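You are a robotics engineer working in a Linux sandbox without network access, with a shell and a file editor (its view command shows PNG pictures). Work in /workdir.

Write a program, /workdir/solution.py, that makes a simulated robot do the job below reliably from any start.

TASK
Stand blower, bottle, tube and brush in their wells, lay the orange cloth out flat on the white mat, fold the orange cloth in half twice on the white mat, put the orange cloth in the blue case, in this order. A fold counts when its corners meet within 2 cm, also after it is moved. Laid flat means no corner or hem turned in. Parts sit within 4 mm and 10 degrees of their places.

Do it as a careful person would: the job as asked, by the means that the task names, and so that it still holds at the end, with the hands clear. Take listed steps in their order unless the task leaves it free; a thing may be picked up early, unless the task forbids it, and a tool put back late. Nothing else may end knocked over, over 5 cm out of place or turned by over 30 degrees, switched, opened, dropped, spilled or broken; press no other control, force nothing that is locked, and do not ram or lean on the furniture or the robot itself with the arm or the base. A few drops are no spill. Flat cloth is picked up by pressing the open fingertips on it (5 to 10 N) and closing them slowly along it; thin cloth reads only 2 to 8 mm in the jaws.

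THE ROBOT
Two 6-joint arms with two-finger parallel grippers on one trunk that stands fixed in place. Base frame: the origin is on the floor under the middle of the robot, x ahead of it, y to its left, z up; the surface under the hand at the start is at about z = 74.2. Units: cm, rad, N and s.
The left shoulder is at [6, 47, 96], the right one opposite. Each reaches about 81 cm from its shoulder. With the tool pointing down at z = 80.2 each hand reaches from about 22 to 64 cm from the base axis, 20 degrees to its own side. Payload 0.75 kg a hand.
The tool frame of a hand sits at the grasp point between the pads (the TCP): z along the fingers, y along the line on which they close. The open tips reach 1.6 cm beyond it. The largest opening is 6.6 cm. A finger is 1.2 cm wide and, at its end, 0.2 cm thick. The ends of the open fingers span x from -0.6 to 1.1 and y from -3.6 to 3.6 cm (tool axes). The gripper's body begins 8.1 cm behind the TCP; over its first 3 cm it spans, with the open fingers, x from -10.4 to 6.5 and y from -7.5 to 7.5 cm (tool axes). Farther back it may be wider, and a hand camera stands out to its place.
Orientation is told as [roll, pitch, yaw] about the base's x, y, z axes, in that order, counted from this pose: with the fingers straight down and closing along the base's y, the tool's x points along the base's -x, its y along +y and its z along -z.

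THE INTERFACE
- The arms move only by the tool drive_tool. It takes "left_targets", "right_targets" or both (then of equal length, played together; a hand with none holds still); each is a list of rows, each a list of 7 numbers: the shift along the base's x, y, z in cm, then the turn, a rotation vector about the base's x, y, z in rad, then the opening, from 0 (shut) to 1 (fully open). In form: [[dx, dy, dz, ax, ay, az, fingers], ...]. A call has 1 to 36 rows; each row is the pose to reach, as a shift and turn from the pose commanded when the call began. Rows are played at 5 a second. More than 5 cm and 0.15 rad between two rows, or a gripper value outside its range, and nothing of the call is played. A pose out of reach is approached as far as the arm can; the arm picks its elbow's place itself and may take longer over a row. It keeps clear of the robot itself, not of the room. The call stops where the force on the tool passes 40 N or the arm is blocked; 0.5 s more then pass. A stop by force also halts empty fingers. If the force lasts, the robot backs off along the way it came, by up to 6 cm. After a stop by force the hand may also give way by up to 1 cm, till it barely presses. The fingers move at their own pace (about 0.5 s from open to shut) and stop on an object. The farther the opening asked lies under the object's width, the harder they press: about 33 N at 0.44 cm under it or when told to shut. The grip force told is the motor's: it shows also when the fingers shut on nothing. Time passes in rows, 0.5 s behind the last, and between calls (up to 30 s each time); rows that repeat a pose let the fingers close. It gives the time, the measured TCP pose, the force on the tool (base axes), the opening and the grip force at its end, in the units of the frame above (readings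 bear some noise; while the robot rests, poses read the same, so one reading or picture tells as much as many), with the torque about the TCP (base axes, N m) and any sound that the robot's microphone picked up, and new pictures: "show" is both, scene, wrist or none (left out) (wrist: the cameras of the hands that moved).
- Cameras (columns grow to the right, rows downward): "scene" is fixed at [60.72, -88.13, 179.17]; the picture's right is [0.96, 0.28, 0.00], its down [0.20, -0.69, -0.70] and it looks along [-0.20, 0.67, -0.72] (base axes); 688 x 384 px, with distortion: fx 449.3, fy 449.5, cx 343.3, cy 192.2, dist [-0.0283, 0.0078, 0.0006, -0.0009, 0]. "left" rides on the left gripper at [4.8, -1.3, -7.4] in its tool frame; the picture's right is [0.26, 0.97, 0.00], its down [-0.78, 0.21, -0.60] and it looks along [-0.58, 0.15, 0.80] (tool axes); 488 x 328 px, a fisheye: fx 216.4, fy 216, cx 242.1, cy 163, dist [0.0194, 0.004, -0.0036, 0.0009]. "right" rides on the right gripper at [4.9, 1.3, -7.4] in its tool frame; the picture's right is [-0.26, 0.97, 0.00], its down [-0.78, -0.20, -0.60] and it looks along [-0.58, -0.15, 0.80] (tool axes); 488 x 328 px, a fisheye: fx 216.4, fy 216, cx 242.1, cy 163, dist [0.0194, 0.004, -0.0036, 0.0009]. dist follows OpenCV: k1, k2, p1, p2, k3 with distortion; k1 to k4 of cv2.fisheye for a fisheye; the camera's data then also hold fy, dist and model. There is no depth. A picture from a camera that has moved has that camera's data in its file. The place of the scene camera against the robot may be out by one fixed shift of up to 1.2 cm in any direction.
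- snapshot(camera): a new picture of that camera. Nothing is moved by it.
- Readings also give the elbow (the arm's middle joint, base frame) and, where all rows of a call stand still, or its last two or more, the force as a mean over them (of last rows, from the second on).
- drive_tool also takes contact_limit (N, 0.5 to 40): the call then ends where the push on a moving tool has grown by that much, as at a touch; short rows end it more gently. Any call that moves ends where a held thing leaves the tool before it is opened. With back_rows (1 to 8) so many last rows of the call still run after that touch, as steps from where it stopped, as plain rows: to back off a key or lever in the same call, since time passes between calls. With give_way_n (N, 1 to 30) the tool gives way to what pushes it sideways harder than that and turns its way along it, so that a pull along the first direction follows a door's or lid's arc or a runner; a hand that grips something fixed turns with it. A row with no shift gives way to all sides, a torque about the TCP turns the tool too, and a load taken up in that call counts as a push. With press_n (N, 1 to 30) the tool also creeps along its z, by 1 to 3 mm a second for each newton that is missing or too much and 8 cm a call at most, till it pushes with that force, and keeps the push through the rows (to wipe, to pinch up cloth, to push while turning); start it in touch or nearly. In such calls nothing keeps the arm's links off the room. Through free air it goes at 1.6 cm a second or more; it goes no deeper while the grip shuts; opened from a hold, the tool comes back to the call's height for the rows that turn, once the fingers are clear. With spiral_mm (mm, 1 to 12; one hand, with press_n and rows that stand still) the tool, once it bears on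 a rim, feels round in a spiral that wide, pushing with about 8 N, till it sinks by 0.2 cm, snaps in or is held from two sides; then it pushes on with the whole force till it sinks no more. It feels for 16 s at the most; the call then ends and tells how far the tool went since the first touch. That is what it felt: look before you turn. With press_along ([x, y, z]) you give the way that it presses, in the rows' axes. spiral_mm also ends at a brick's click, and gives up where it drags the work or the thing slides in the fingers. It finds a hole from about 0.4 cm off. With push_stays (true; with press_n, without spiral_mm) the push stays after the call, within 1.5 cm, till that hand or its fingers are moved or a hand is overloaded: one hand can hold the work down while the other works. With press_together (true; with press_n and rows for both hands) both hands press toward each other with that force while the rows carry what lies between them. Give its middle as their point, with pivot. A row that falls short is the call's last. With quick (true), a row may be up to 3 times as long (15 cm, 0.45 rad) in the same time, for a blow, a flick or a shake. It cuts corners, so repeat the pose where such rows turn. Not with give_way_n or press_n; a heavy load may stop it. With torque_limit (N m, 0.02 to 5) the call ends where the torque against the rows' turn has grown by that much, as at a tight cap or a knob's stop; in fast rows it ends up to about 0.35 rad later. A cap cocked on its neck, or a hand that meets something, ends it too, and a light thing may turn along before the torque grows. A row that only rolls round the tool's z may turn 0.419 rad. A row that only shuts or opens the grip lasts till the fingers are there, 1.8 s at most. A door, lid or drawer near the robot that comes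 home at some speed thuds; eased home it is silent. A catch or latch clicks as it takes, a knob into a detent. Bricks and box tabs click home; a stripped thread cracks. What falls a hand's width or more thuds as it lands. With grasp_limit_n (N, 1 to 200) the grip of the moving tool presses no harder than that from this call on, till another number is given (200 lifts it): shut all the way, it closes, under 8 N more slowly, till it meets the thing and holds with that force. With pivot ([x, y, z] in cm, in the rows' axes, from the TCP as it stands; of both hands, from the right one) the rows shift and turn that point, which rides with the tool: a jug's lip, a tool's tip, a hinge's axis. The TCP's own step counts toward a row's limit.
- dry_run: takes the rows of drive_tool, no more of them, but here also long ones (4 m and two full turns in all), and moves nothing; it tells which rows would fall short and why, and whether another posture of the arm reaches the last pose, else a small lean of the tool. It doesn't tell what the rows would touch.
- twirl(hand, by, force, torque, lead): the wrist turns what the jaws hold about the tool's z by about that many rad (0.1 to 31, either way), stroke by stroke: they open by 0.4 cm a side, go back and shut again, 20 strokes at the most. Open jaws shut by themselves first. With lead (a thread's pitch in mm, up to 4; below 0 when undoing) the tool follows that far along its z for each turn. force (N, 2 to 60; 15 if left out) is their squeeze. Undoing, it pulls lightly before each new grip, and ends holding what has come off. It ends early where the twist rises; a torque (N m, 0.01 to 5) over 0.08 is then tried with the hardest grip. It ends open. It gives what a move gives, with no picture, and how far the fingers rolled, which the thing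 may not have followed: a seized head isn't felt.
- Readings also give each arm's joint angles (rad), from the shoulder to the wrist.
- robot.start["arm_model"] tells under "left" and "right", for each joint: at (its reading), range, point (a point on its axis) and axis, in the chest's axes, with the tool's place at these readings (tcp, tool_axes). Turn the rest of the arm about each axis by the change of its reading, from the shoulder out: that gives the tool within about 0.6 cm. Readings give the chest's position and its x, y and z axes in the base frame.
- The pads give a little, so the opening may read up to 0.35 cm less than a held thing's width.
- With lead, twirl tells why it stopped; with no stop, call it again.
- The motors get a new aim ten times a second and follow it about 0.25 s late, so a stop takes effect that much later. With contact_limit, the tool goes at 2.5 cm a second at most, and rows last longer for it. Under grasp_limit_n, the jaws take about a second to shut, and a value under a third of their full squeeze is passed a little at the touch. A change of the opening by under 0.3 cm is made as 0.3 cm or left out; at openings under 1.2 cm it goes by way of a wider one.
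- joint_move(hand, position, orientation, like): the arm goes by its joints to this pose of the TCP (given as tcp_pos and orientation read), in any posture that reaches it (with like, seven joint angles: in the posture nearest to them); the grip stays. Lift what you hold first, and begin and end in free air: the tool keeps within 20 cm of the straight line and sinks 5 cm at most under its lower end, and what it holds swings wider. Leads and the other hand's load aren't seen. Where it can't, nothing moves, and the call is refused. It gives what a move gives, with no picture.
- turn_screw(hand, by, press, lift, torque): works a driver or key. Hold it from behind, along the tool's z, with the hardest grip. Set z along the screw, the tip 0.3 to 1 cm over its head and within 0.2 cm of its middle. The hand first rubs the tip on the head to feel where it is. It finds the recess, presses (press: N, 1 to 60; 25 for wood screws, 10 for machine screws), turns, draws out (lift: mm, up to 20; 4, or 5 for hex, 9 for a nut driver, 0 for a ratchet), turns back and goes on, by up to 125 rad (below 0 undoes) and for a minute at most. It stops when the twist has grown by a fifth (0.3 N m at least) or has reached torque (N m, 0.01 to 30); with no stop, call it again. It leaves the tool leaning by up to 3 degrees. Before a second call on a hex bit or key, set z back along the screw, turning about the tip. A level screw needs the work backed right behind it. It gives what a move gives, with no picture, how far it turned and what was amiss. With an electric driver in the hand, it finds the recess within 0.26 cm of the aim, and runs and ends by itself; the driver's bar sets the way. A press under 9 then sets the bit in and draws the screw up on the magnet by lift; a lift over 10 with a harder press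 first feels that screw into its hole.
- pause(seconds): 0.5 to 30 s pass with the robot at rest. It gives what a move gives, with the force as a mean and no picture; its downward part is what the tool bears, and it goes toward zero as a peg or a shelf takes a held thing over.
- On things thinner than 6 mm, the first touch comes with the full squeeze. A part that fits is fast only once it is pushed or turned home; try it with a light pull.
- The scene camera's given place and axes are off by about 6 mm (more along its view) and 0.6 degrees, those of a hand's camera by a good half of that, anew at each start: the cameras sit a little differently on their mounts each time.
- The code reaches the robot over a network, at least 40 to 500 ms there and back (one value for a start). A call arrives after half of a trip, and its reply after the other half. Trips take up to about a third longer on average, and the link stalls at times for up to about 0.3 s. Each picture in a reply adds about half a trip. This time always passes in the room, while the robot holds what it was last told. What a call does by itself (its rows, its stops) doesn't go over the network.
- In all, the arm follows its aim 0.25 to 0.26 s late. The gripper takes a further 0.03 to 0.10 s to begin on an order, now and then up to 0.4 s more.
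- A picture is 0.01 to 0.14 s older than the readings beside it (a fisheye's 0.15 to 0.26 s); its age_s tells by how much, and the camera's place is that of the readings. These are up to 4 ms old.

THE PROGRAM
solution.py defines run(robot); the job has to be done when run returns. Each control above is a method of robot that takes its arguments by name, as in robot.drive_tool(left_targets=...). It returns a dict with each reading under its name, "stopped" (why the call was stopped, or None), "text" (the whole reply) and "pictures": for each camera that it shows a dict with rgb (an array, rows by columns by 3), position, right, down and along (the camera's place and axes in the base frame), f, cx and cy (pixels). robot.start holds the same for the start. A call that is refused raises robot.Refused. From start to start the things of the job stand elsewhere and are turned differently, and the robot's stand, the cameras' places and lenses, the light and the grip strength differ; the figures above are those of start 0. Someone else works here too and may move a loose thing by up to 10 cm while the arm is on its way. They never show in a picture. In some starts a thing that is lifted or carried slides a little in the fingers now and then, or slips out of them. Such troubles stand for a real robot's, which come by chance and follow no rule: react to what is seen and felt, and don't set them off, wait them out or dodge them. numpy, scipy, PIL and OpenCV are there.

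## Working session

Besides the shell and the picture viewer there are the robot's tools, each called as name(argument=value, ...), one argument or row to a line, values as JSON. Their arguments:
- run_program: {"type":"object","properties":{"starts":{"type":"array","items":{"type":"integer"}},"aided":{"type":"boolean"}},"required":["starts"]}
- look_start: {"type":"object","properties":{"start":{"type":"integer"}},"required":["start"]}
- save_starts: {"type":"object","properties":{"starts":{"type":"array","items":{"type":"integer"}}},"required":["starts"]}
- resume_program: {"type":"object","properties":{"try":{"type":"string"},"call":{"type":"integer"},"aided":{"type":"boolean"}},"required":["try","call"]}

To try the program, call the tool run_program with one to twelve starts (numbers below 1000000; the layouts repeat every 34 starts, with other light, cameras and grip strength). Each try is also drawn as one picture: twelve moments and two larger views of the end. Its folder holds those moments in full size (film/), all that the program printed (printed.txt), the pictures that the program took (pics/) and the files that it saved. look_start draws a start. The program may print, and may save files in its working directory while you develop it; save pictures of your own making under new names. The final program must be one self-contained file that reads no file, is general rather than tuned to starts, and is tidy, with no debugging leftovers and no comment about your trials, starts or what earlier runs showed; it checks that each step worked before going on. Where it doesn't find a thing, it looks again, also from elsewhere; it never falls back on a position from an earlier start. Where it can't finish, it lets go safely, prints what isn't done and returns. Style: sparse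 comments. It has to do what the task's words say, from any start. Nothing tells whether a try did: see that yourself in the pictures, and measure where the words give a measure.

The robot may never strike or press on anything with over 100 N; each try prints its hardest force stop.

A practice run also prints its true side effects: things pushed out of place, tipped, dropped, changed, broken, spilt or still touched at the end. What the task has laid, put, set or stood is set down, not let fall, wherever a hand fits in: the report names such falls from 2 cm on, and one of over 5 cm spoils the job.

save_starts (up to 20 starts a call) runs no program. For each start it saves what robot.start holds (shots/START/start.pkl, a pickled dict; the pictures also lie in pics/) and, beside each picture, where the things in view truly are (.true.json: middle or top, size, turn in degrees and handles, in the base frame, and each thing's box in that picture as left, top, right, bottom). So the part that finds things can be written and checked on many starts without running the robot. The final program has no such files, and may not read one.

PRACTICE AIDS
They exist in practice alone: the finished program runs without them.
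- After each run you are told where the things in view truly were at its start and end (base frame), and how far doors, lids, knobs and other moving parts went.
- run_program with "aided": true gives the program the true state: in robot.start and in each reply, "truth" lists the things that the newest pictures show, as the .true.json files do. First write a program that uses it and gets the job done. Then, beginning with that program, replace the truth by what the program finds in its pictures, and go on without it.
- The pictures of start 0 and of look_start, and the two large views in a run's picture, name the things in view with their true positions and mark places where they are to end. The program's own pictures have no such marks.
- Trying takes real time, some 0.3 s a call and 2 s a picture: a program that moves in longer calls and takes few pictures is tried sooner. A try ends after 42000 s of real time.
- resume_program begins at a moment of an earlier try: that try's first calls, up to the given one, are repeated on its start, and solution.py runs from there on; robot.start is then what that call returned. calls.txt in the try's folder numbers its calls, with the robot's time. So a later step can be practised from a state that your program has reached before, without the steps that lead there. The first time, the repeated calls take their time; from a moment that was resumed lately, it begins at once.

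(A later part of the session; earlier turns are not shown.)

View /workdir/v/a.png

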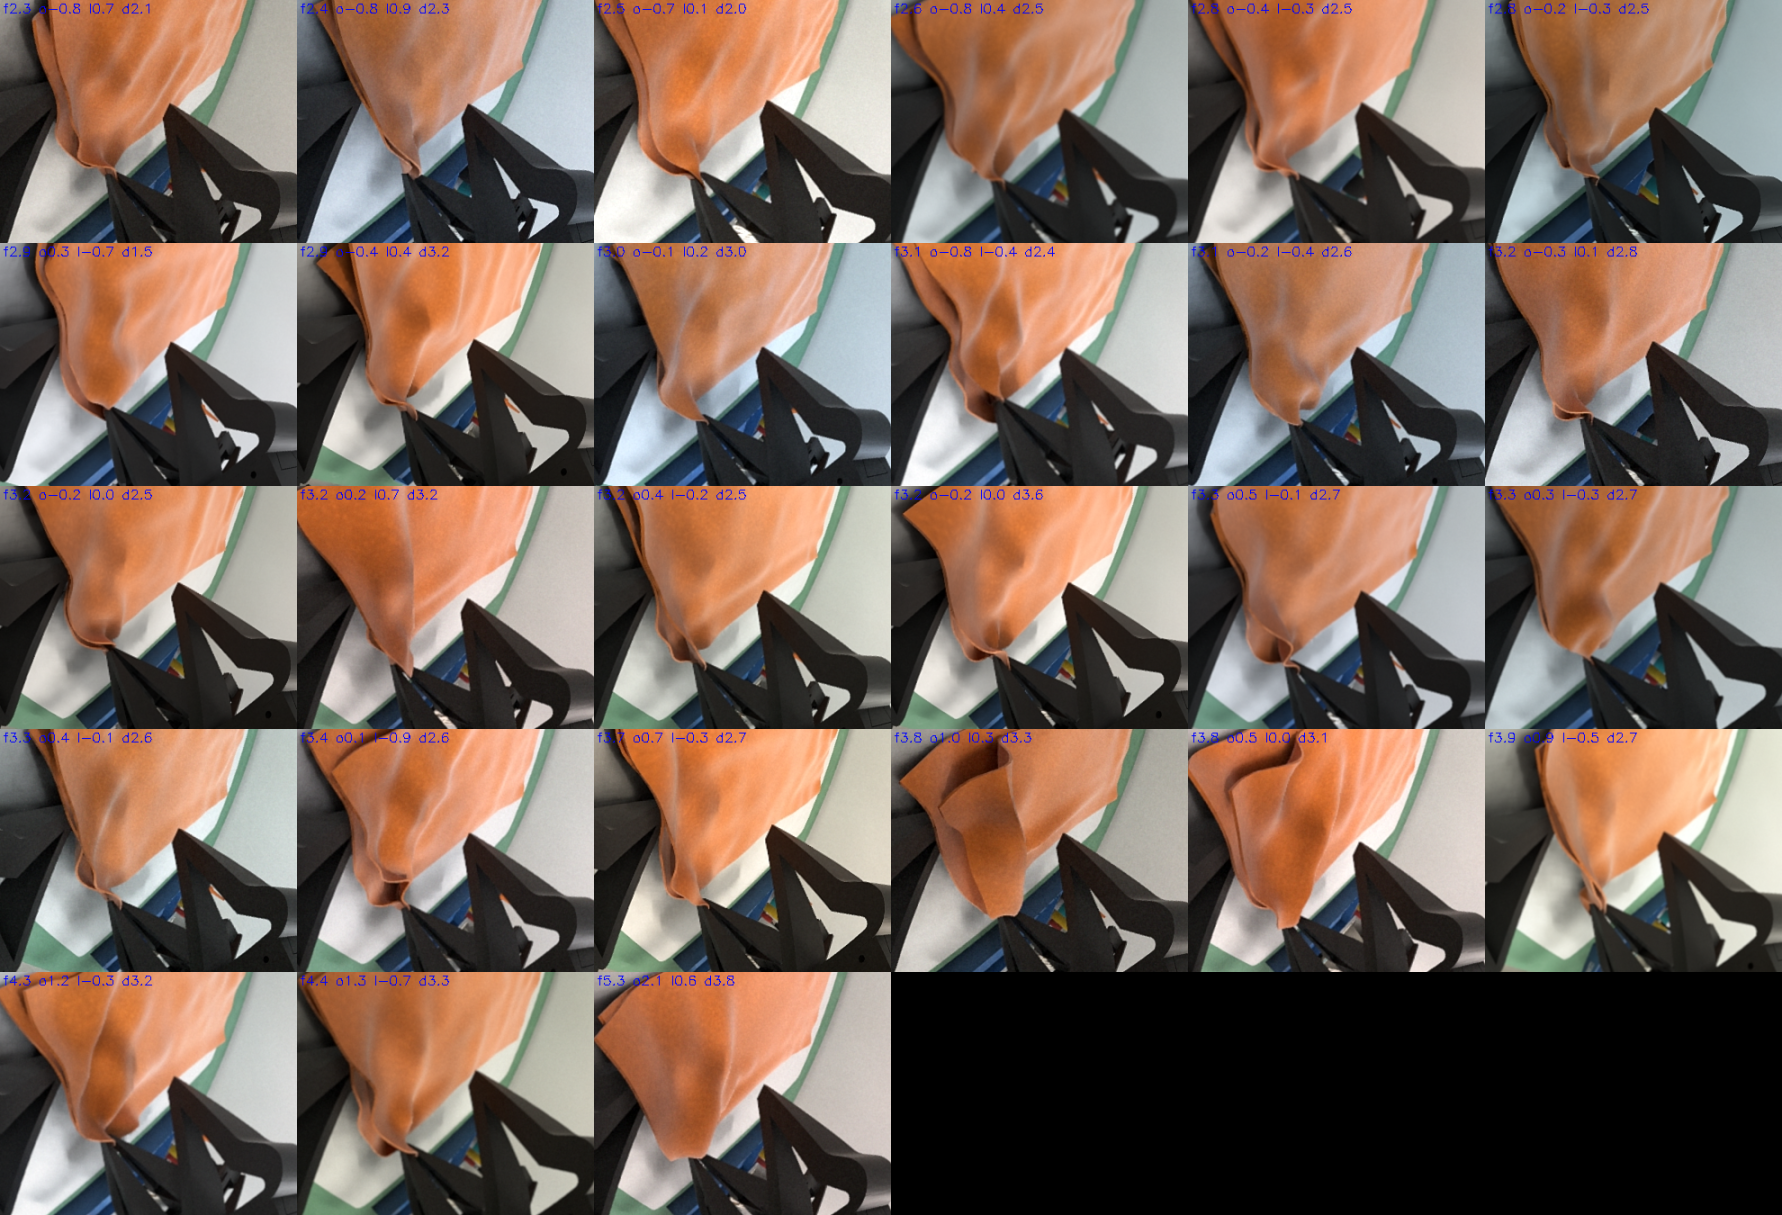

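```bash
cd /workdir && sed -n '/    def on_lower_finger/,/    def reach(/p;/    def camera/,/    def corrected/p' src/a_core.py && grep -n "^TIP\|^PAD" src/*.py && cat > z17.py <<'EOF'
import lib
from lib import *
import pickle
lib.log=lambda *a:None
np.set_printoptions(precision=2,suppress=True,sign=' ',linewidth=200)
out=pickle.load(open('held.pkl','rb')); X=[];Y=[];ims=[]
for r in out:
    c=restore(Job,None,'runs/%s/packed'%r['name']); a=c.left; v=r['view'].placed(*a.camera(np.zeros(3),np.eye(3)))
    runs=np.arange(0,5,.05); f=[]; im=v.rgb.copy()
    for x in (0,.6,1.2,1.8,2.4,3):
        pts=TIP+np.array([x,-2.75,0])-np.outer(runs,UP); uv=v.project(pts)
        o=is_orange(sample(v.colours(),uv)); d=runs[np.argmin(o)]; f.append(d)
        cv2.circle(im,tuple(uv[0].astype(int).tolist()),2,(0,0,255),-1); cv2.circle(im,tuple(uv[np.argmin(o)].astype(int).tolist()),2,(0,255,0),-1)
    X.append(f+[r['span']]); Y.append([r['over'],r['fall'],-r['held'][:,2].mean(),r['lat']]); print(np.array(f),np.array(Y[-1]),r['name']); ims.append(im[:200,60:260])
X=np.array(X);Y=np.array(Y); print(np.corrcoef(Y.T,X.T)[:4,4:]); sheet(ims,'v/a.png',9)
for k in range(6):
    A=np.c_[np.ones(len(X)),X[:,k]]; b=np.linalg.lstsq(A,Y[:,0],rcond=None)[0]; print(k,b,X[:,k].mean(),(Y[:,0]-A@b).std(),Y[:,0].std())
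EOF
python3 z17.py
```

```text
    def on_lower_finger(self, point, yaw, pitch, opening, roll=0.0):
        """A pose tilted towards the bearing yaw, with one finger over the other and the lower one's tip at this point."""
        R = attitude(yaw, pitch, self.side * (roll - np.pi / 2))
        return point - R @ (TIP - [0, self.side * opening / 2, 0]), R

    def on_rear_finger(self, point, closing, lean, opening, way):
        """As hand, for the tip of the finger that is the hindmost along this way."""
        tip = point + opening / 2 * way
        for _ in range(3):
            R = self.hand(tip, closing, lean)[1]
            tip = point + opening / 2 * R[:, 1] * np.sign(R[:, 1] @ way)
        return tip - R @ TIP, R

    def reach(self, pose):
    def camera(self, p, R, errors=None):
        e = self.errors if errors is None else errors
        return p + R @ (self.mount[0] + e[13:16]), R @ rot(e[16:19]) @ self.mount[1]

    def view(self, reading):
        view = View(reading["pictures"][self.name])
        view.q = np.array(reading[self.name + "_joint angles"])[JOINTS]
        view.opening = reading[self.name + "_opening"]
        view.white = self.white
        p, R = self.nominal(view.q)
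        if self.mount is None:
            self.mount = R.T @ (view.p - p), R.T @ view.R
        view.hidden = self.hidden if view.opening > FULL_OPEN - 0.3 else None
        # the camera's given place is finer than the joint readings
        _, _, points, axes = self.forward(view.q, np.zeros_like(self.errors))
        J = np.vstack([np.cross(axes, view.p - points).T, 20 * axes.T])
        miss = np.r_[view.p - p - R @ self.mount[0], 20 * rotvec(view.R @ (R @ self.mount[1]).T)]
        view.q = view.q + np.linalg.solve(J.T @ J + 25 * np.eye(6), J.T @ miss)
        return self.corrected(view)

    def corrected(self, view, errors=None):
src/a_core.py:20:TIP = np.array([0.26, 0.0, 1.6])
src/d_items.py:5:PAD = np.array([0.26, 0.0, 0.6])
[ 2.1   2.4   2.95  3.35  3.95  4.5 ] [-0.8   2.25  2.06  0.7 ] 284_start204
[ 1.4   2.1   2.75  3.4   4.1   4.7 ] [-0.8   2.4   2.28  0.95] 285_start215
[ 2.3   2.45  2.75  3.25  3.8   4.45] [-0.7   2.55  2.03  0.15] 285_start218
[ 2.7   2.85  3.1   3.45  4.2   4.9 ] [-0.8   2.6   2.51  0.45] 284_start202
[ 2.45  2.7   3.1   3.65  4.45  0.  ] [-0.4   2.75  2.49 -0.35] 284_start205
[ 1.4   1.9   2.55  3.2   3.9   4.55] [-0.25  2.75  2.52 -0.3 ] 285_start222
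[ 2.55  2.75  3.    3.4   4.1   4.85] [ 0.25  2.9   1.52 -0.65] 285_start223
[ 1.9   2.4   3.05  3.8   4.75  0.  ] [-0.4   2.95  3.23  0.35] 285_start219
[ 1.7   2.3   2.95  3.5   4.2   4.75] [-0.05  3.05  3.04  0.25] 284_start200
[ 2.65  2.6   2.9   3.55  4.4   0.  ] [-0.8   3.1   2.41 -0.4 ] 284_start208
[ 2.3   2.65  3.15  3.6   4.3   4.85] [-0.15  3.1   2.6  -0.4 ] 284_start200
[ 1.75  2.35  2.95  3.6   4.3   4.95] [-0.3   3.15  2.8   0.1 ] 285_start221
[ 1.85  2.35  3.1   3.85  4.8   0.  ] [-0.25  3.2   2.48  0.  ] 285_start219
[ 2.05  2.6   3.15  3.75  4.35  0.  ] [ 0.2   3.25  3.21  0.7 ] 284_start206
[ 1.9   2.45  3.    3.6   4.25  4.75] [ 0.35  3.25  2.53 -0.25] 285_start217
[ 3.7   4.15  4.45  4.85  0.    0.  ] [-0.25  3.25  3.6   0.  ] 285_start219
[ 2.5  2.7  3.1  3.6  4.3  4.9] [ 0.5   3.3   2.71 -0.05] 285_start212
[ 2.75  2.95  3.25  3.75  4.5   0.  ] [ 0.3   3.35  2.71 -0.3 ] 284_start207
[ 1.9   2.6   3.3   3.9   4.65  0.  ] [ 0.4   3.35  2.61 -0.15] 285_start220
[ 3.    3.5   3.45  3.8   4.45  0.  ] [ 0.1   3.45  2.59 -0.95] 284_start211
[ 2.6   2.65  3.1   3.75  4.6   0.  ] [ 0.65  3.7   2.7  -0.35] 284_start209
[ 3.15  3.55  3.9   4.2   4.7   0.  ] [ 1.05  3.75  3.28  0.3 ] 284_start204
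[ 3.75  4.1   4.45  4.65  0.    0.  ] [ 0.45  3.75  3.15  0.05] 284_start206
[ 1.95  2.65  3.3   3.85  4.55  0.  ] [ 0.95  3.95  2.73 -0.55] 284_start201
[ 2.15  2.75  3.35  4.    4.7   0.  ] [ 1.2   4.25  3.18 -0.3 ] 284_start208
[ 2.95  3.35  3.6   4.2   4.9   0.  ] [ 1.25  4.35  3.3  -0.7 ] 285_start214
[ 3.45  3.95  4.3   4.7   0.    0.  ] [ 2.1   5.3   3.76  0.6 ] 284_start206
[[ 0.38  0.5   0.56  0.6  -0.21 -0.44 -0.33]
 [ 0.48  0.6   0.66  0.72 -0.32 -0.57 -0.31]
 [ 0.43  0.58  0.7   0.79 -0.44 -0.54 -0.39]
 [-0.16 -0.11  0.01  0.   -0.25  0.22 -0.42]]
0 [-0.91  0.44] 2.4018518518518523 0.6635242707120486 0.7178977845633268
1 [-1.61  0.62] 2.8055555555555554 0.6212514470395621 0.7178977845633268
2 [-2.6   0.84] 3.2592592592592586 0.5931735963834137 0.7178977845633268
3 [-3.79  1.04] 3.785185185185185 0.5739636875244872 0.7178977845633268
4 [ 0.55 -0.1 ] 3.8962962962962964 0.7026082857171231 0.7178977845633268
5 [ 0.4  -0.14] 1.9314814814814818 0.6438130306022208 0.7178977845633268
```

View /workdir/v/a.png

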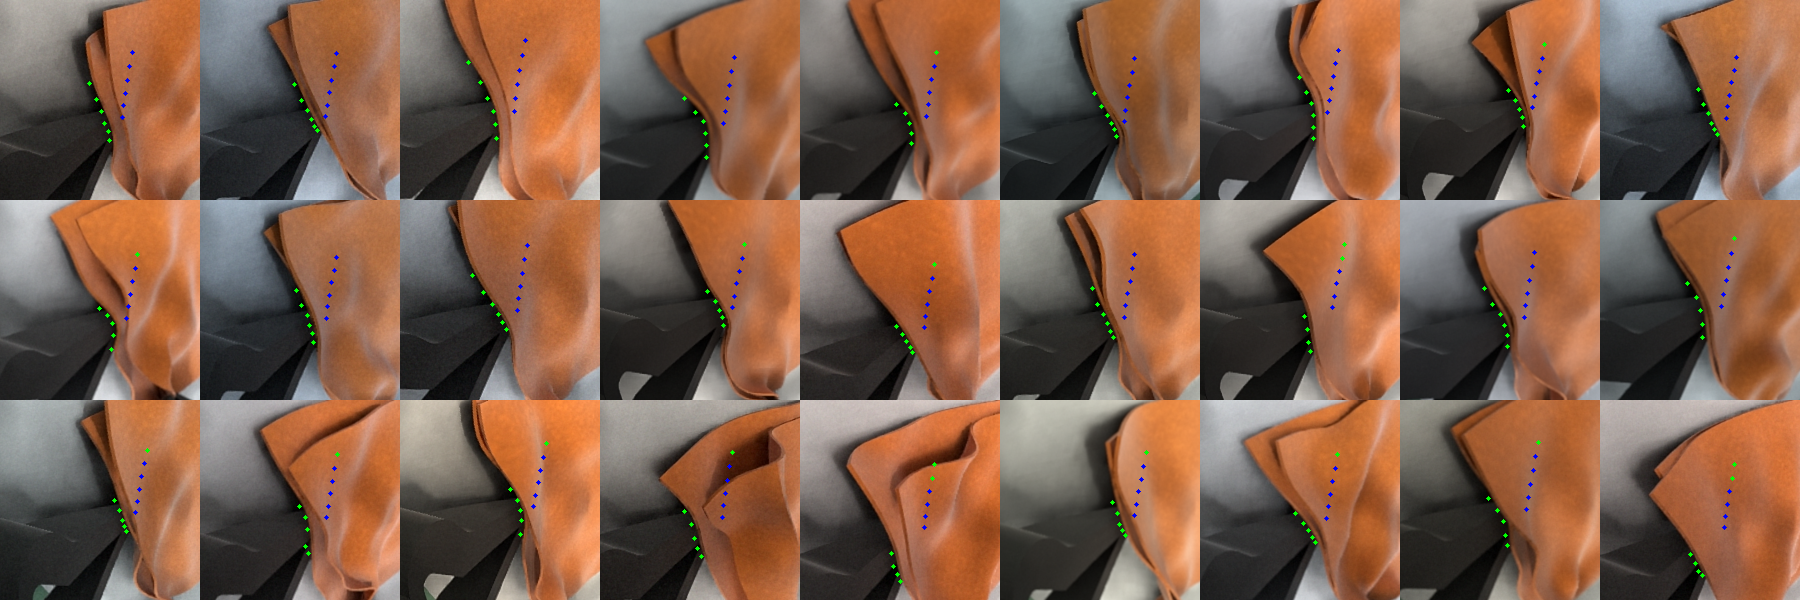

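```bash
cd /workdir && cat > z17.py <<'EOF'
import lib
from lib import *
import pickle
lib.log=lambda *a:None
np.set_printoptions(precision=2,suppress=True,sign=' ',linewidth=200)
out=pickle.load(open('held.pkl','rb')); X=[];Y=[]; xs=(1.2,1.8,2.4,2.8,3.2)
for r in out:
    c=restore(Job,None,'runs/%s/packed'%r['name']); a=c.left; v=r['view'].placed(*a.camera(np.zeros(3),np.eye(3)))
    runs=np.arange(0,8,.05); f=[]
    for x in xs:
        o=is_orange(sample(v.colours(),v.project(TIP+np.array([x,-2.75,0])-np.outer(runs,UP)))); f.append(runs[np.argmin(o)])
    X.append(f+[r['span'],r['tiperr'],r['tipz']]); Y.append([r['over'],r['fall'],-r['held'][:,2].mean(),r['lat']]); print(np.array(X[-1]),np.array(Y[-1]),r['name'])
X=np.array(X);Y=np.array(Y); print(np.corrcoef(Y.T,X.T)[:4,4:])
def fit(ks,j=0):
    A=np.c_[np.ones(len(X)),X[:,ks]-X[:,ks].mean(0)]; b=np.linalg.lstsq(A,Y[:,j],rcond=None)[0]; h=np.diag(A@np.linalg.pinv(A)); e=Y[:,j]-A@b
    print(j,ks,b,X[:,ks].mean(0),'res %.2f loo %.2f of %.2f'%(e.std(),(e/(1-h)).std(),Y[:,j].std()))
for ks in ([0],[1],[2],[3],[4],[6],[2,6],[3,6],[3,5],[3,7]): fit(ks)
fit([5],3); fit([5,3],3)
EOF
python3 z17.py
```

```text
[ 2.95  3.35  3.95  4.35  4.6   9.21 -0.17  1.9 ] [-0.8   2.25  2.06  0.7 ] 284_start204
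[ 2.75  3.4   4.1   4.5   4.9   9.78 -0.17  1.8 ] [-0.8   2.4   2.28  0.95] 285_start215
[ 2.75  3.25  3.8   4.2   4.7  10.22 -0.07  2.1 ] [-0.7   2.55  2.03  0.15] 285_start218
[ 3.1   3.45  4.2   4.65  5.15  9.33 -0.03  2.  ] [-0.8   2.6   2.51  0.45] 284_start202
[  3.1    3.65   4.45   4.9    5.35  10.93   0.21   1.9 ] [-0.4   2.75  2.49 -0.35] 284_start205
[ 2.55  3.2   3.9   4.35  4.75  9.96  0.22  2.1 ] [-0.25  2.75  2.52 -0.3 ] 285_start222
[ 3.    3.4   4.1   4.6   5.15  9.77  0.16  1.9 ] [ 0.25  2.9   1.52 -0.65] 285_start223
[ 3.05  3.8   4.75  5.35  6.    9.48 -0.15  1.9 ] [-0.4   2.95  3.23  0.35] 285_start219
[  2.95   3.5    4.2    4.55   4.9   10.06   0.3    2.  ] [-0.05  3.05  3.04  0.25] 284_start200
[ 2.9   3.55  4.4   4.9   5.4  10.19 -0.29  1.8 ] [-0.8   3.1   2.41 -0.4 ] 284_start208
[  3.15   3.6    4.3    4.6    5.05  10.64   0.21   2.1 ] [-0.15  3.1   2.6  -0.4 ] 284_start200
[  2.95   3.6    4.3    4.7    5.15  10.45   0.25   2.  ] [-0.3   3.15  2.8   0.1 ] 285_start221
[ 3.1   3.85  4.8   5.35  5.8   9.99  0.24  2.1 ] [-0.25  3.2   2.48  0.  ] 285_start219
[ 3.15  3.75  4.35  4.75  5.2   9.86  0.32  1.8 ] [ 0.2   3.25  3.21  0.7 ] 284_start206
[ 3.    3.6   4.25  4.6   4.9  10.22 -0.03  1.9 ] [ 0.35  3.25  2.53 -0.25] 285_start217
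[ 4.45  4.85  5.35  5.85  6.4   9.07 -0.02  1.8 ] [-0.25  3.25  3.6   0.  ] 285_start219
[ 3.1   3.6   4.3   4.7   5.05  9.47  0.5   1.8 ] [ 0.5   3.3   2.71 -0.05] 285_start212
[  3.25   3.75   4.5    5.     5.45  10.11   0.1    2.1 ] [ 0.3   3.35  2.71 -0.3 ] 284_start207
[ 3.3   3.9   4.65  5.05  5.5   9.83  0.28  2.2 ] [ 0.4   3.35  2.61 -0.15] 285_start220
[  3.45   3.8    4.45   4.9    5.4   10.13   0.15   2.  ] [ 0.1   3.45  2.59 -0.95] 284_start211
[  3.1    3.75   4.6    5.2    5.8   10.56   0.15   2.  ] [ 0.65  3.7   2.7  -0.35] 284_start209
[ 3.9   4.2   4.7   5.15  5.6   9.17  0.82  2.2 ] [ 1.05  3.75  3.28  0.3 ] 284_start204
[ 4.45  4.65  5.    5.25  5.55  9.73  0.12  1.8 ] [ 0.45  3.75  3.15  0.05] 284_start206
[ 3.3   3.85  4.55  4.9   5.2   9.25  0.25  2.2 ] [ 0.95  3.95  2.73 -0.55] 284_start201
[ 3.35  4.    4.7   5.2   5.65  9.65  0.21  1.8 ] [ 1.2   4.25  3.18 -0.3 ] 284_start208
[ 3.6   4.2   4.9   5.3   5.8   9.82  0.11  1.9 ] [ 1.25  4.35  3.3  -0.7 ] 285_start214
[ 4.3   4.7   5.15  5.45  5.8   8.86  0.37  2.1 ] [ 2.1   5.3   3.76  0.6 ] 284_start206
[[ 0.56  0.6   0.55  0.48  0.4  -0.33  0.61  0.22]
 [ 0.66  0.72  0.71  0.64  0.56 -0.31  0.46  0.16]
 [ 0.7   0.79  0.77  0.71  0.65 -0.39  0.36 -0.05]
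 [ 0.01  0.   -0.09 -0.12 -0.16 -0.42 -0.06 -0.14]]
0 [0] [ 0.14  0.84] [ 3.26] res 0.59 loo 0.69 of 0.72
0 [1] [ 0.14  1.04] [ 3.79] res 0.57 loo 0.68 of 0.72
0 [2] [ 0.14  1.08] [ 4.47] res 0.60 loo 0.68 of 0.72
0 [3] [ 0.14  0.9 ] [ 4.9] res 0.63 loo 0.71 of 0.72
0 [4] [ 0.14  0.68] [ 5.34] res 0.66 loo 0.73 of 0.72
0 [6] [ 0.14  1.95] [ 0.15] res 0.57 loo 0.61 of 0.72
0 [2, 6] [ 0.14  0.87  1.65] [ 4.47  0.15] res 0.47 loo 0.55 of 0.72
0 [3, 6] [ 0.14  0.74  1.75] [ 4.9   0.15] res 0.49 loo 0.57 of 0.72
0 [3, 5] [ 0.14  0.78 -0.28] [ 4.9   9.84] res 0.62 loo 0.74 of 0.72
0 [3, 7] [ 0.14  0.94  1.35] [ 4.9   1.97] res 0.60 loo 0.70 of 0.72
3 [5] [-0.04 -0.38] [ 9.84] res 0.42 loo 0.45 of 0.46
3 [5, 3] [-0.04 -0.47 -0.35] [ 9.84  4.9 ] res 0.40 loo 0.44 of 0.46
```

```bash
cd /workdir && sed -n '/    def lead/,/    def sweep/p;/    def rows/,/    def move/p' src/a_core.py
```

```text
    def lead(self, q, play):
        """How far the joints must be told past q to get there against sag and friction."""
        _, _, points, _ = self.forward(q)
        arm = norm((0.45 * points[2] + 0.55 * points[5] - self.shoulder)[:2])
        return q + self.FRICTION * play - np.array([0, 0.0006 * arm, 0, 0, 0, 0])

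    def sweep(self, start, end, shares):
    def rows(self, poses, grips, pace=1):
        """Rows of drive_tool that take the true tool through these poses, with the joints and their play at the end."""
        q, play = self.q, self.play
        p0, R0 = self.nominal(self.lead(q, play))
        rows, last = [], np.zeros(6)
        for (p, R), grip in zip(poses, grips):
            ahead = self.inverse(p, R, q, slack=True)
            if ahead is None:
                raise OutOfReach(f"the {self.name} hand cannot reach {np.round(p)}")
            play = np.clip(play + (ahead - q) / np.maximum(0.15 * self.FRICTION, 0.001), -1, 1)
            q = ahead
            p, R = self.nominal(self.lead(q, play))
            step = np.r_[p - p0, rotvec(R @ R0.T)] - last
            last = last + step / max(1, norm(step[:3]) / (4.9 * pace), norm(step[3:]) / (0.145 * pace))
            rows.append([*map(float, last), float(grip)])
        return rows, q, play


class Rig:
    """The robot: both arms, their cameras and the scene camera."""

    def __init__(self, robot):
        self.robot = robot
        self.reading = robot.start
        self.left, self.right = Arm(self, "left"), Arm(self, "right")
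        self.arms = self.left, self.right
        self.scene_pose = None
        self.scene_white = np.ones(3)

    def call(self, tool, **arguments):
        try:
            reply = getattr(self.robot, tool)(**arguments)
        except self.robot.Refused as refusal:
            raise Trouble(f"{tool} was refused: {refusal}") from refusal
        self.reading = {**self.reading, **reply}
        return reply

    def look(self, arm):
        return arm.view({**self.reading, **self.call("snapshot", camera=arm.name)})

    def scene(self, reply=None):
        view = View((reply or self.call("snapshot", camera="scene"))["pictures"]["scene"])
        view.white = self.scene_white
        return view.placed(*self.scene_pose) if self.scene_pose else view

    def follow(self, paths, grips=None, rest=1, **options):
        """Plays equally long lists of poses, one for each arm; gives the reason for a stop, if any."""
        grips = grips or {}
        paths = {arm: list(path) + [path[-1]] * rest for arm, path in paths.items()}
        count = len(next(iter(paths.values())))
        openings = {arm: np.r_[np.linspace(arm.grip, grips.get(arm, arm.grip), count - rest + 1)[1:],
                               [grips.get(arm, arm.grip)] * rest] for arm in paths}
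        for arm, path in paths.items():
            if count > 36:
                arm.rows(path, openings[arm])
        for part in np.array_split(np.arange(count), -(-count // 36)):
            before = {arm: arm.q for arm in paths}
            plans = {arm: arm.rows([path[i] for i in part], openings[arm][part], 3 if options.get("quick") else 1)
                     for arm, path in paths.items()}
            reply = self.call("drive_tool", **{arm.name + "_targets": plan[0] for arm, plan in plans.items()}, **options)
            for arm, (_, q, play) in plans.items():
                # a joint that has not moved has only taken up play
                taken_up = np.clip(play + (q - arm.q) / arm.FRICTION, -1, 1)
                arm.play = play if reply["stopped"] else np.where(np.abs(arm.q - before[arm]) > 0.005, play, taken_up)
                arm.grip = openings[arm][part[-1]]
            if reply["stopped"]:
                return reply["stopped"]
        return None

    def move(self, routes, grips=None, step=2.5, rest=1, **options):
        def rows_for(arm, leg):
            poses = arm.sweep(*routes[arm][leg:leg + 2], np.linspace(0, 1, 7))
            return 6 * max(max(norm(b[0] - a[0]) / step, norm(rotvec(b[1] @ a[1].T)) / min(0.1, 0.06 * step))
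                           for a, b in zip(poses, poses[1:]))

        routes = {arm: [arm.pose] + list(route) for arm, route in routes.items()}
        paths = {arm: [] for arm in routes}
        for leg in range(len(next(iter(routes.values()))) - 1):
            shares = np.linspace(0, 1, int(max(rows_for(arm, leg) for arm in routes)) + 2)[1:]
            for arm, route in routes.items():
                paths[arm] += arm.sweep(*route[leg:leg + 2], shares)
        return self.follow(paths, grips, rest, **options)

    def trace(self, routes, grips=None, step=2.0, rest=1, leans=None, **options):
        """Moves the fingertips through lists of (point, bearing of closing), all in step."""
        nodes, leans = {}, {**dict.fromkeys(routes, np.zeros(3)), **(leans or {})}
        for arm, route in routes.items():
            closing = route[0][1] + wrap(arm.closing - route[0][1])
            nodes[arm] = np.array([[*arm.tip, closing]] + [[*point, angle] for point, angle in route])
        misfit = {arm: rotvec(arm.pose[1] @ arm.hand(n[0, :3], n[0, 3], leans[arm])[1].T) for arm, n in nodes.items()}
        rows = np.max([np.maximum(norm(np.diff(n[:, :3], axis=0)) / step, np.abs(np.diff(n[:, 3])) / 0.09)
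                       for n in nodes.values()], axis=0)
        rows[0] = max(rows[0], max(norm(m) for m in misfit.values()) / 0.08, 1)
        marks = np.r_[0, np.cumsum(rows)]
        times = np.linspace(0, marks[-1], int(marks[-1]) + 2)[1:]
        paths = {arm: [] for arm in routes}
        for arm, n in nodes.items():
            for time in times:
                node = np.array([np.interp(time, marks, column) for column in n.T])
                R = rot(misfit[arm] * max(0, 1 - time / marks[1])) @ arm.hand(node[:3], node[3], leans[arm])[1]
                paths[arm].append((node[:3] - R @ TIP, R))
        return self.follow(paths, grips, rest, **options)

    def go(self, arm, *poses, grip=None, **options):
        return self.move({arm: poses}, None if grip is None else {arm: grip}, **options)

    def lower(self, arm, pose, heights, **options):
        """Comes down towards a pose in stages, each of which corrects what friction left of the last."""
        for height in heights:
            if self.go(arm, (pose[0] + height * UP, pose[1]), step=0.8, **options):
                return False
        return True

    def fingers(self, grips, rows=2, **options):
        """Sets the openings and leaves the arms as they are."""
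        targets = {arm.name + "_targets": [[0.0] * 6 + [float(g)] for g in np.r_[np.linspace(arm.grip, grip, rows + 1)[1:], grip]]
                   for arm, grip in grips.items()}
        for arm, grip in grips.items():
            arm.grip = grip
        return self.call("drive_tool", **targets, **options)
```

```bash
cd /workdir && cat > z18.py <<'EOF'
from rebuild import *
R=[]
for s,r,ns in ((240,286,(569,794,1090,1323,1705)),(244,286,(532,1243)),(245,286,(642,1163)),(246,286,(1446,)),(243,290,(560,889,1145,1829,2466)),(246,290,(916,1261,1601,1926,2197))):
    c=cell(s); d=f'runs/{r}_start{s}'; lefts=sorted(int(os.path.basename(f).split('_')[0]) for f in glob.glob(d+'/pics/*_left.png'))
    for n in ns:
        o=Outline([view_of(c,d,n),view_of(c,d,n+1)],c.mat.centre); i=lefts.index(n)
        v=view_of(c,d,lefts[i-2],5.5).placed(*c.left.camera(np.zeros(3),np.eye(3))); runs=np.arange(0,8,.05)
        f=runs[np.argmin(is_orange(sample(v.colours(),v.project(TIP+np.array([1.8,-2.75,0])-np.outer(runs,UP)))))]
        c.look=lambda arm: view_of(c,d,lefts[i-1],.25); way,across=c.mat.R.T[:2]
        fl=c.corner_near(c.left,o.corners()[2]-way,unit(way+across),5); bottom=(fl-o.quad()[3])@way
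        R.append((f,bottom)); print(s,n,'depth %.2f side %.2f bottom %.2f beyond %.2f'%(f,o.sides()[2],bottom,(o.corners()[2]-fl)@way),o.sides(),o.dents()[0],o.is_folded(2))
R=np.array(R); print(np.corrcoef(R.T)[0,1],np.polyfit(*R.T,1),R.mean(0))
EOF
python3 z18.py
```

```text
240 569 depth 3.65 side 16.23 bottom 13.82 beyond 2.29 [15.72 14.21 16.23 14.78] [0.44 1.23 0.34 0.68] False
240 794 depth 3.95 side 14.94 bottom 14.33 beyond 0.43 [14.91 14.69 14.94 14.64] [0.23 1.84 0.24 0.48] False
240 1090 depth 3.70 side 15.66 bottom 15.02 beyond 0.31 [13.88 14.76 15.66 14.65] [0.55 0.56 0.44 0.69] True
240 1323 depth 3.75 side 15.68 bottom 14.91 beyond 0.38 [13.7  14.62 15.68 14.54] [0.42 0.54 0.47 0.69] True
240 1705 depth 3.90 side 14.51 bottom 14.95 beyond -0.71 [14.87 15.26 14.51 14.24] [0.49 0.7  0.62 0.22] True
244 532 depth 3.70 side 15.59 bottom 15.54 beyond -0.18 [14.47 14.65 15.59 14.5 ] [0.54 0.33 0.58 0.55] True
244 1243 depth 4.00 side 15.05 bottom 15.05 beyond -0.04 [14.88 14.66 15.05 14.54] [0.44 0.27 0.38 0.24] True
245 642 depth 3.70 side 15.80 bottom 14.38 beyond 0.82 [13.31 14.13 15.8  14.78] [0.29 0.26 0.75 0.71] True
245 1163 depth 3.20 side 15.19 bottom 14.65 beyond 0.45 [14.82 14.29 15.19 14.62] [0.44 0.47 0.59 0.41] True
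246 1446 depth 3.90 side 14.74 bottom 14.62 beyond 0.26 [14.65 14.27 14.74 14.5 ] [0.37 0.16 0.37 0.37] True
243 560 depth 3.90 side 15.58 bottom 14.74 beyond 0.66 [14.6  14.2  15.58 14.79] [0.52 0.86 0.43 0.56] True
243 889 depth 3.75 side 15.30 bottom 13.77 beyond 1.46 [14.57 15.18 15.3  14.51] [0.25 1.39 0.37 0.4 ] True
243 1145 depth 3.80 side 15.06 bottom 15.10 beyond -0.10 [14.63 14.36 15.06 14.58] [0.67 0.33 0.28 0.46] True
243 1829 depth 3.80 side 14.92 bottom 14.48 beyond 0.55 [14.55 14.23 14.92 14.65] [0.59 0.3  0.8  0.57] True
243 2466 depth 3.65 side 15.10 bottom 14.84 beyond 0.06 [14.57 15.22 15.1  14.34] [0.41 0.76 0.53 0.32] True
246 916 depth 4.05 side 15.19 bottom 14.37 beyond 0.82 [14.88 14.5  15.19 14.58] [0.4  1.28 0.22 0.7 ] True
246 1261 depth 4.00 side 15.78 bottom 14.22 beyond 1.19 [14.64 14.35 15.78 14.46] [0.41 0.5  0.9  0.54] True
246 1601 depth 3.85 side 15.60 bottom 14.59 beyond 0.86 [14.85 14.43 15.6  14.76] [0.53 1.01 0.71 0.68] True
246 1926 depth 3.70 side 15.41 bottom 15.15 beyond 0.08 [14.96 14.65 15.41 14.24] [0.3  1.43 0.42 0.61] True
246 2197 depth 3.70 side 15.21 bottom 14.24 beyond 0.65 [14.51 14.11 15.21 14.62] [0.13 1.04 0.8  0.59] True
-0.04614297696479064 [-0.11 15.06] [ 3.78 14.64]
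```

```bash
cd /workdir && cat > z19.py <<'EOF'
from lib import *
import sys,glob,re,pickle
def P(l): return np.array([[float(x) for x in m.split()] for m in re.findall(r'\d:\(([^)]*)\)',l)])
T=[]
for d in sorted(sum([glob.glob(f'runs/{a}*') for a in sys.argv[1:]],[])):
    if not os.path.exists(d+'/log.txt'): continue
    L=open(d+'/log.txt').read().split('\n'); prev=''
    for i,l in enumerate(L):
        if l.startswith('STEP'): prev=l.split()[1]
        m=re.match(r'SEEN (\d+) \S+ area (\d+)',l)
        if not m or prev!='second_fold' or not 170<int(m[2])<280: continue
        prev=''
        try: n=load(d+'/note%02d'%int(m[1]))
        except Exception: continue
        own=n['own']
        if own is None: continue
        own=np.array(own); o=Outline(n['views'],n['centre']); c=o.corners(); q=o.quad(); way=unit(c[2]-c[3]); ac=np.cross(UP,way)
        T.append(([max(norm(a-b) for a in own for b in own),np.ptp(own@way),np.ptp(own@ac),np.ptp(own[:,2]),o.sides()[2],norm(c[2]-c[3]),o.sides()[1],norm(c[2]-c[1]),o.dents()[0][2],o.dents()[0][1]],d[5:]))
pickle.dump(T,open('quarters.pkl','wb'))
np.set_printoptions(precision=2,suppress=True,linewidth=200)
print('max along across z | side cornerlen | far farc | dent2 dent1',len(T))
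for r,nm in sorted(T,key=lambda r:r[0][5]):
    if r[4]>15.35 or r[5]>15.1: print(np.array(r),nm)
A=np.array([r for r,_ in T if r[0]<4]); print(np.corrcoef(A.T)[:3])
EOF
python3 z19.py 25 26 27 28
```

```text
max along across z | side cornerlen | far farc | dent2 dent1 52
[ 1.41  1.    0.4   1.1  15.18 15.12 14.47 14.47  0.09  0.38] 284_start200
[ 1.85  1.52  0.9   1.   15.14 15.12 14.25 14.23  0.48  0.48] 289_start221
[ 1.9   1.12  0.85  1.5  15.18 15.13 14.28 14.43  0.38  0.45] 269_start123
[ 1.75  1.19  0.45  1.3  15.16 15.13 14.63 14.66  0.45  0.46] 285_start221
[ 1.73  0.72  0.78  1.5  15.25 15.13 13.97 13.94  0.86  0.48] 285_start222
[ 1.81  0.54  0.76  1.8  15.19 15.16 14.54 14.63  0.8   0.63] 267_start138
[ 2.45  1.19  1.58  1.7  15.32 15.17 14.36 14.4   0.49  0.47] 255_start123
[ 3.05  2.78  1.73  1.4  15.21 15.17 14.22 14.05  0.59  1.03] 267_start133
[ 2.26  1.35  0.97  2.   15.34 15.18 14.79 14.81  0.54  0.45] 285_start219
[ 1.08  0.82  0.52  0.7  15.23 15.19 14.55 14.47  0.58  0.93] 267_start132
[ 2.08  1.48  0.85  1.6  15.36 15.21 14.67 14.59  0.5   0.35] 262_start123
[ 1.64  1.49  0.62  0.7  15.29 15.21 14.45 14.24  0.87  0.73] 284_start209
[ 1.14  0.95  0.72  0.6  15.27 15.23 14.33 14.16  0.35  0.53] 285_start212
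[ 1.56  1.1   0.33  1.2  15.37 15.25 14.4  14.4   0.6   0.46] 285_start220
[ 1.86  1.48  1.21  1.   15.43 15.26 14.21 14.09  1.16  0.31] 267_start154
[ 1.81  1.1   0.6   1.6  15.36 15.26 14.15 14.2   0.79  0.62] 284_start207
[ 0.95  0.61  0.8   0.7  15.34 15.26 14.56 14.44  0.63  0.79] 285_start217
[ 1.33  0.98  1.14  0.7  15.1  15.34 14.5  14.5   1.04  1.03] 285_start223
[ 1.08  0.98  0.34  0.7  15.31 15.37 14.59 14.62  0.27  0.2 ] 285_start218
[ 2.4   1.49  0.91  2.2  15.38 15.39 14.26 13.95  1.09  0.61] 267_start139
[ 1.78  1.68  1.05  0.3  15.55 15.39 14.25 14.14  0.65  1.09] 284_start201
[ 3.26  2.38  2.24  1.4  15.76 15.41 15.4  15.21  0.78  1.3 ] 284_start206
[ 2.05  1.4   0.53  1.9  15.58 15.5  14.11 14.13  0.94  0.63] 284_start200
[ 2.47  2.1   0.51  1.3  15.63 15.51 14.52 14.58  0.55  0.36] 289_start221
[ 1.98  1.47  1.62  0.6  15.85 15.63 14.51 14.29  0.76  1.14] 285_start214
[ 1.9   1.77  0.96  0.8  15.68 15.66 14.43 14.44  0.08  1.95] 284_start206
[ 2.2   2.05  0.69  0.9  16.06 15.74 13.93 13.7   0.72  0.81] 284_start208
[ 2.12  1.99  0.53  1.2  17.01 16.17 14.01 13.97  0.91  1.1 ] 267_start133
[ 3.54  3.54  0.5   0.2  17.22 16.4  14.61 14.33  0.89  1.74] 284_start206
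[ 2.6   2.58  0.73  1.3  16.99 16.59 13.57 13.64  0.68  1.43] 284_start204
[[ 1.    0.84  0.49  0.46  0.22  0.18  0.15  0.08  0.16  0.28]
 [ 0.84  1.    0.26  0.1   0.5   0.47 -0.06 -0.18  0.22  0.42]
 [ 0.49  0.26  1.    0.02 -0.29 -0.29  0.38  0.35 -0.04  0.16]]
```

```bash
cd /workdir && cp -r src src_bak27 && cat > p1.py <<'EOF'
from ed import *
sub('g_fold','''    def in_case(self, outline):
        return np.abs(self.case.local(outline.points)[:, :2]).max() < Case.HALF
''','''    def in_case(self, outline):
        """Whether the cloth lies between the walls; a corner may touch one."""
        beyond = np.abs(self.case.local(outline.points)[:, :2]).max(1) - Case.HALF
        return beyond.max() < 0.9 and np.mean(beyond > 0) < 0.1
''')
sub('h_job','ROUNDS = 150','ROUNDS = 190')
sub('e_outline','''(180, 245, (12.8, 15.9), 1.5))''','''(180, 245, (12.8, 15.9), (1.5, 1.85, 1.5, 1.5)))''')
sub('e_outline','''        return least < self.area / scale**2 < most and corners.max() < dent and along < dent + 0.3 and np.all(sides > short) and np.all(sides < long)
''','''        return least < self.area / scale**2 < most and along < np.min(dent) + 0.3 and np.all([corners < dent, sides > short, sides < long])
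''')
sub('e_outline','deepest dent\n','deepest dent at the corners\n')
EOF
python3 p1.py && ./build.sh && cat > chk.py <<'EOF'
import ast,re,collections,tokenize
s=open('solution.py').read(); t=ast.parse(s); words=collections.Counter(re.findall(r'\w+',s))
print('unused defs',[n.name for n in ast.walk(t) if isinstance(n,(ast.FunctionDef,ast.ClassDef)) and words[n.name]<2])
print('unused names',sorted({n.id for n in ast.walk(t) if isinstance(n,ast.Name) and isinstance(n.ctx,ast.Store) and words[n.id]<2}))
st={n.attr for n in ast.walk(t) if isinstance(n,ast.Attribute) and isinstance(n.ctx,ast.Store)}; ld={n.attr for n in ast.walk(t) if isinstance(n,ast.Attribute) and isinstance(n.ctx,ast.Load)}
print('unread attrs',st-ld)
print([l for l in s.split('\n') if re.match(r'(import|from) ',l)])
print([l.strip() for l in s.split('\n') if re.search(r'\b(open|print|log|dump|truth|pickle)\(',l)])
for k in tokenize.generate_tokens(open('solution.py').readline):
    if k.type==tokenize.COMMENT and '-----' not in k.string: print(k.start[0],k.string)
print(max(map(len,s.split('\n'))))
EOF
python3 chk.py; head -8 solution.py; cat >> z13.py <<'EOF'
for ns in ((934,936,938),(1208,1211,1213),(2510,2513,2515)):
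    o=Outline([view_of(c,d,n) for n in ns],c.case.point(0,0,Case.FLOOR)); print(c.in_case(o),o.is_folded(2,1.04),np.mean(np.abs(c.case.local(o.points)[:, :2]).max(1)>Case.HALF))
EOF
python3 z13.py | tail -3
```

```text
unused defs ['cell']
unused names []
unread attrs {'index'}
['import contextlib', 'import copy', 'import itertools', 'import cv2', 'import numpy as np', 'from scipy import ndimage, optimize', 'from scipy.spatial.transform import Rotation']
['return np.concatenate([(rgb - level) / (3 * level + 12), 0.08 * np.log(np.clip(level, 32, 130))], -1)', 'brighter = np.log(inner.mean(-1) / outer.mean(-1)) * np.where(colours == BLACK, -1, 1)[:, None]', 'score = np.exp(np.log(scores).mean(0))', 'print(f"Stopped: {trouble}. Not done: {\'; \'.join(job.undone()) or \'nothing\'}.")', 'print(f"The hands could not be cleared: {further}.")']
13 # the table's bounds, from the middle of the mat
14 # the front edge of the plate that carries the arms
101 # each colour as it is lit plainly, with a sheen, and in shade
322 # joint zeros, base shift, base tilt, link lengths, camera shift, camera turn, tool shift
347 # -- model
480 # the camera's given place is finer than the joint readings
493 # -- calibration
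538 # -- motion
624 # a joint that has not moved has only taken up play
1029 # -- looking
1126 # -- planning
1204 # -- holding
1318 # -- the wells
1372 # -- fallen items
1431 # -- the whole way of an item
1489 # after no, one and two folds: least and most area, shortest and longest sides, deepest dent at the corners
1861 # a swing that throws the hanging cloth out behind the hands: how far they are short of their goal, and how high
1864 # how high a corner of the flat cloth may seem to stand, and how far it may fall short
1866 # corners that stay higher than this would get tucked in by a fold, or gape
1915 # how often a nearly flat cloth has been laid again without being turned
1916 # the middle of the line by which it was last hung, and how often
1917 # since then, how often each side was smoothed, the cloth squared up, and its corners uncurled
2146 # the swing opens what is turned in at the far end, but not along the sides
2183 # what the jaws read on two layers of cloth, and after how many bad grips the half is made anew
2237 # a shallow descent drags the hems, so that no corner gets tucked under
155
"""Packs a cleaning kit: four items into their wells, then a cloth, spread and folded twice, into the case."""
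import contextlib
import copy
import itertools

import cv2
import numpy as np
from scipy import ndimage, optimize
True True 0.03643724696356275
True True 0.059322033898305086
True True 0.037815126050420166
```

```bash
cd /workdir && grep -n "def cell" -B2 -A3 src/a_core.py && python3 - <<'EOF'
import re
from ed import *
s=open('src/a_core.py').read()
m=re.search(r'\n    def cell\(self, xy\):\n(        .*\n)+',s); body=m.group(0)
open('src/a_core.py','w').write(s.replace(body,''))
open('dev.py','a').write('\n'+'\n'.join(l[4:] for l in body.strip('\n').split('\n')).replace('def cell(','def _cell(')+'\nGrid.cell=_cell\n')
sub('e_outline','        self.index = index\n','')
EOF
./build.sh && python3 chk.py | head -3 && python3 z13.py | tail -3 && sed -n '/^class Grid/,/^class Mat/p' solution.py && cp solution.py final_291.py
```

```text
219-        return sample(image, view.project(at_height(self.xy, z)))
220-
221:    def cell(self, xy):
222-        return (np.asarray(xy)[..., :2] - self.origin) / self.step
223-
224-
unused defs []
unused names []
unread attrs set()
True True 0.03643724696356275
True True 0.059322033898305086
True True 0.037815126050420166
class Grid:
    """A top view of a level plane; rows run along x and columns along y."""

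    def __init__(self, centre, half, step):
        half = np.broadcast_to(half, 2)
        self.step = step
        self.origin = np.asarray(centre[:2], float) - half
        self.shape = tuple(int(round(2 * h / step)) + 1 for h in half)
        self.xy = self.origin + step * np.stack(np.indices(self.shape), -1)

    def draw(self, view, image, z):
        return sample(image, view.project(at_height(self.xy, z)))


# ---------------------------------------------------------------- the mat as a landmark

class Mat:
```

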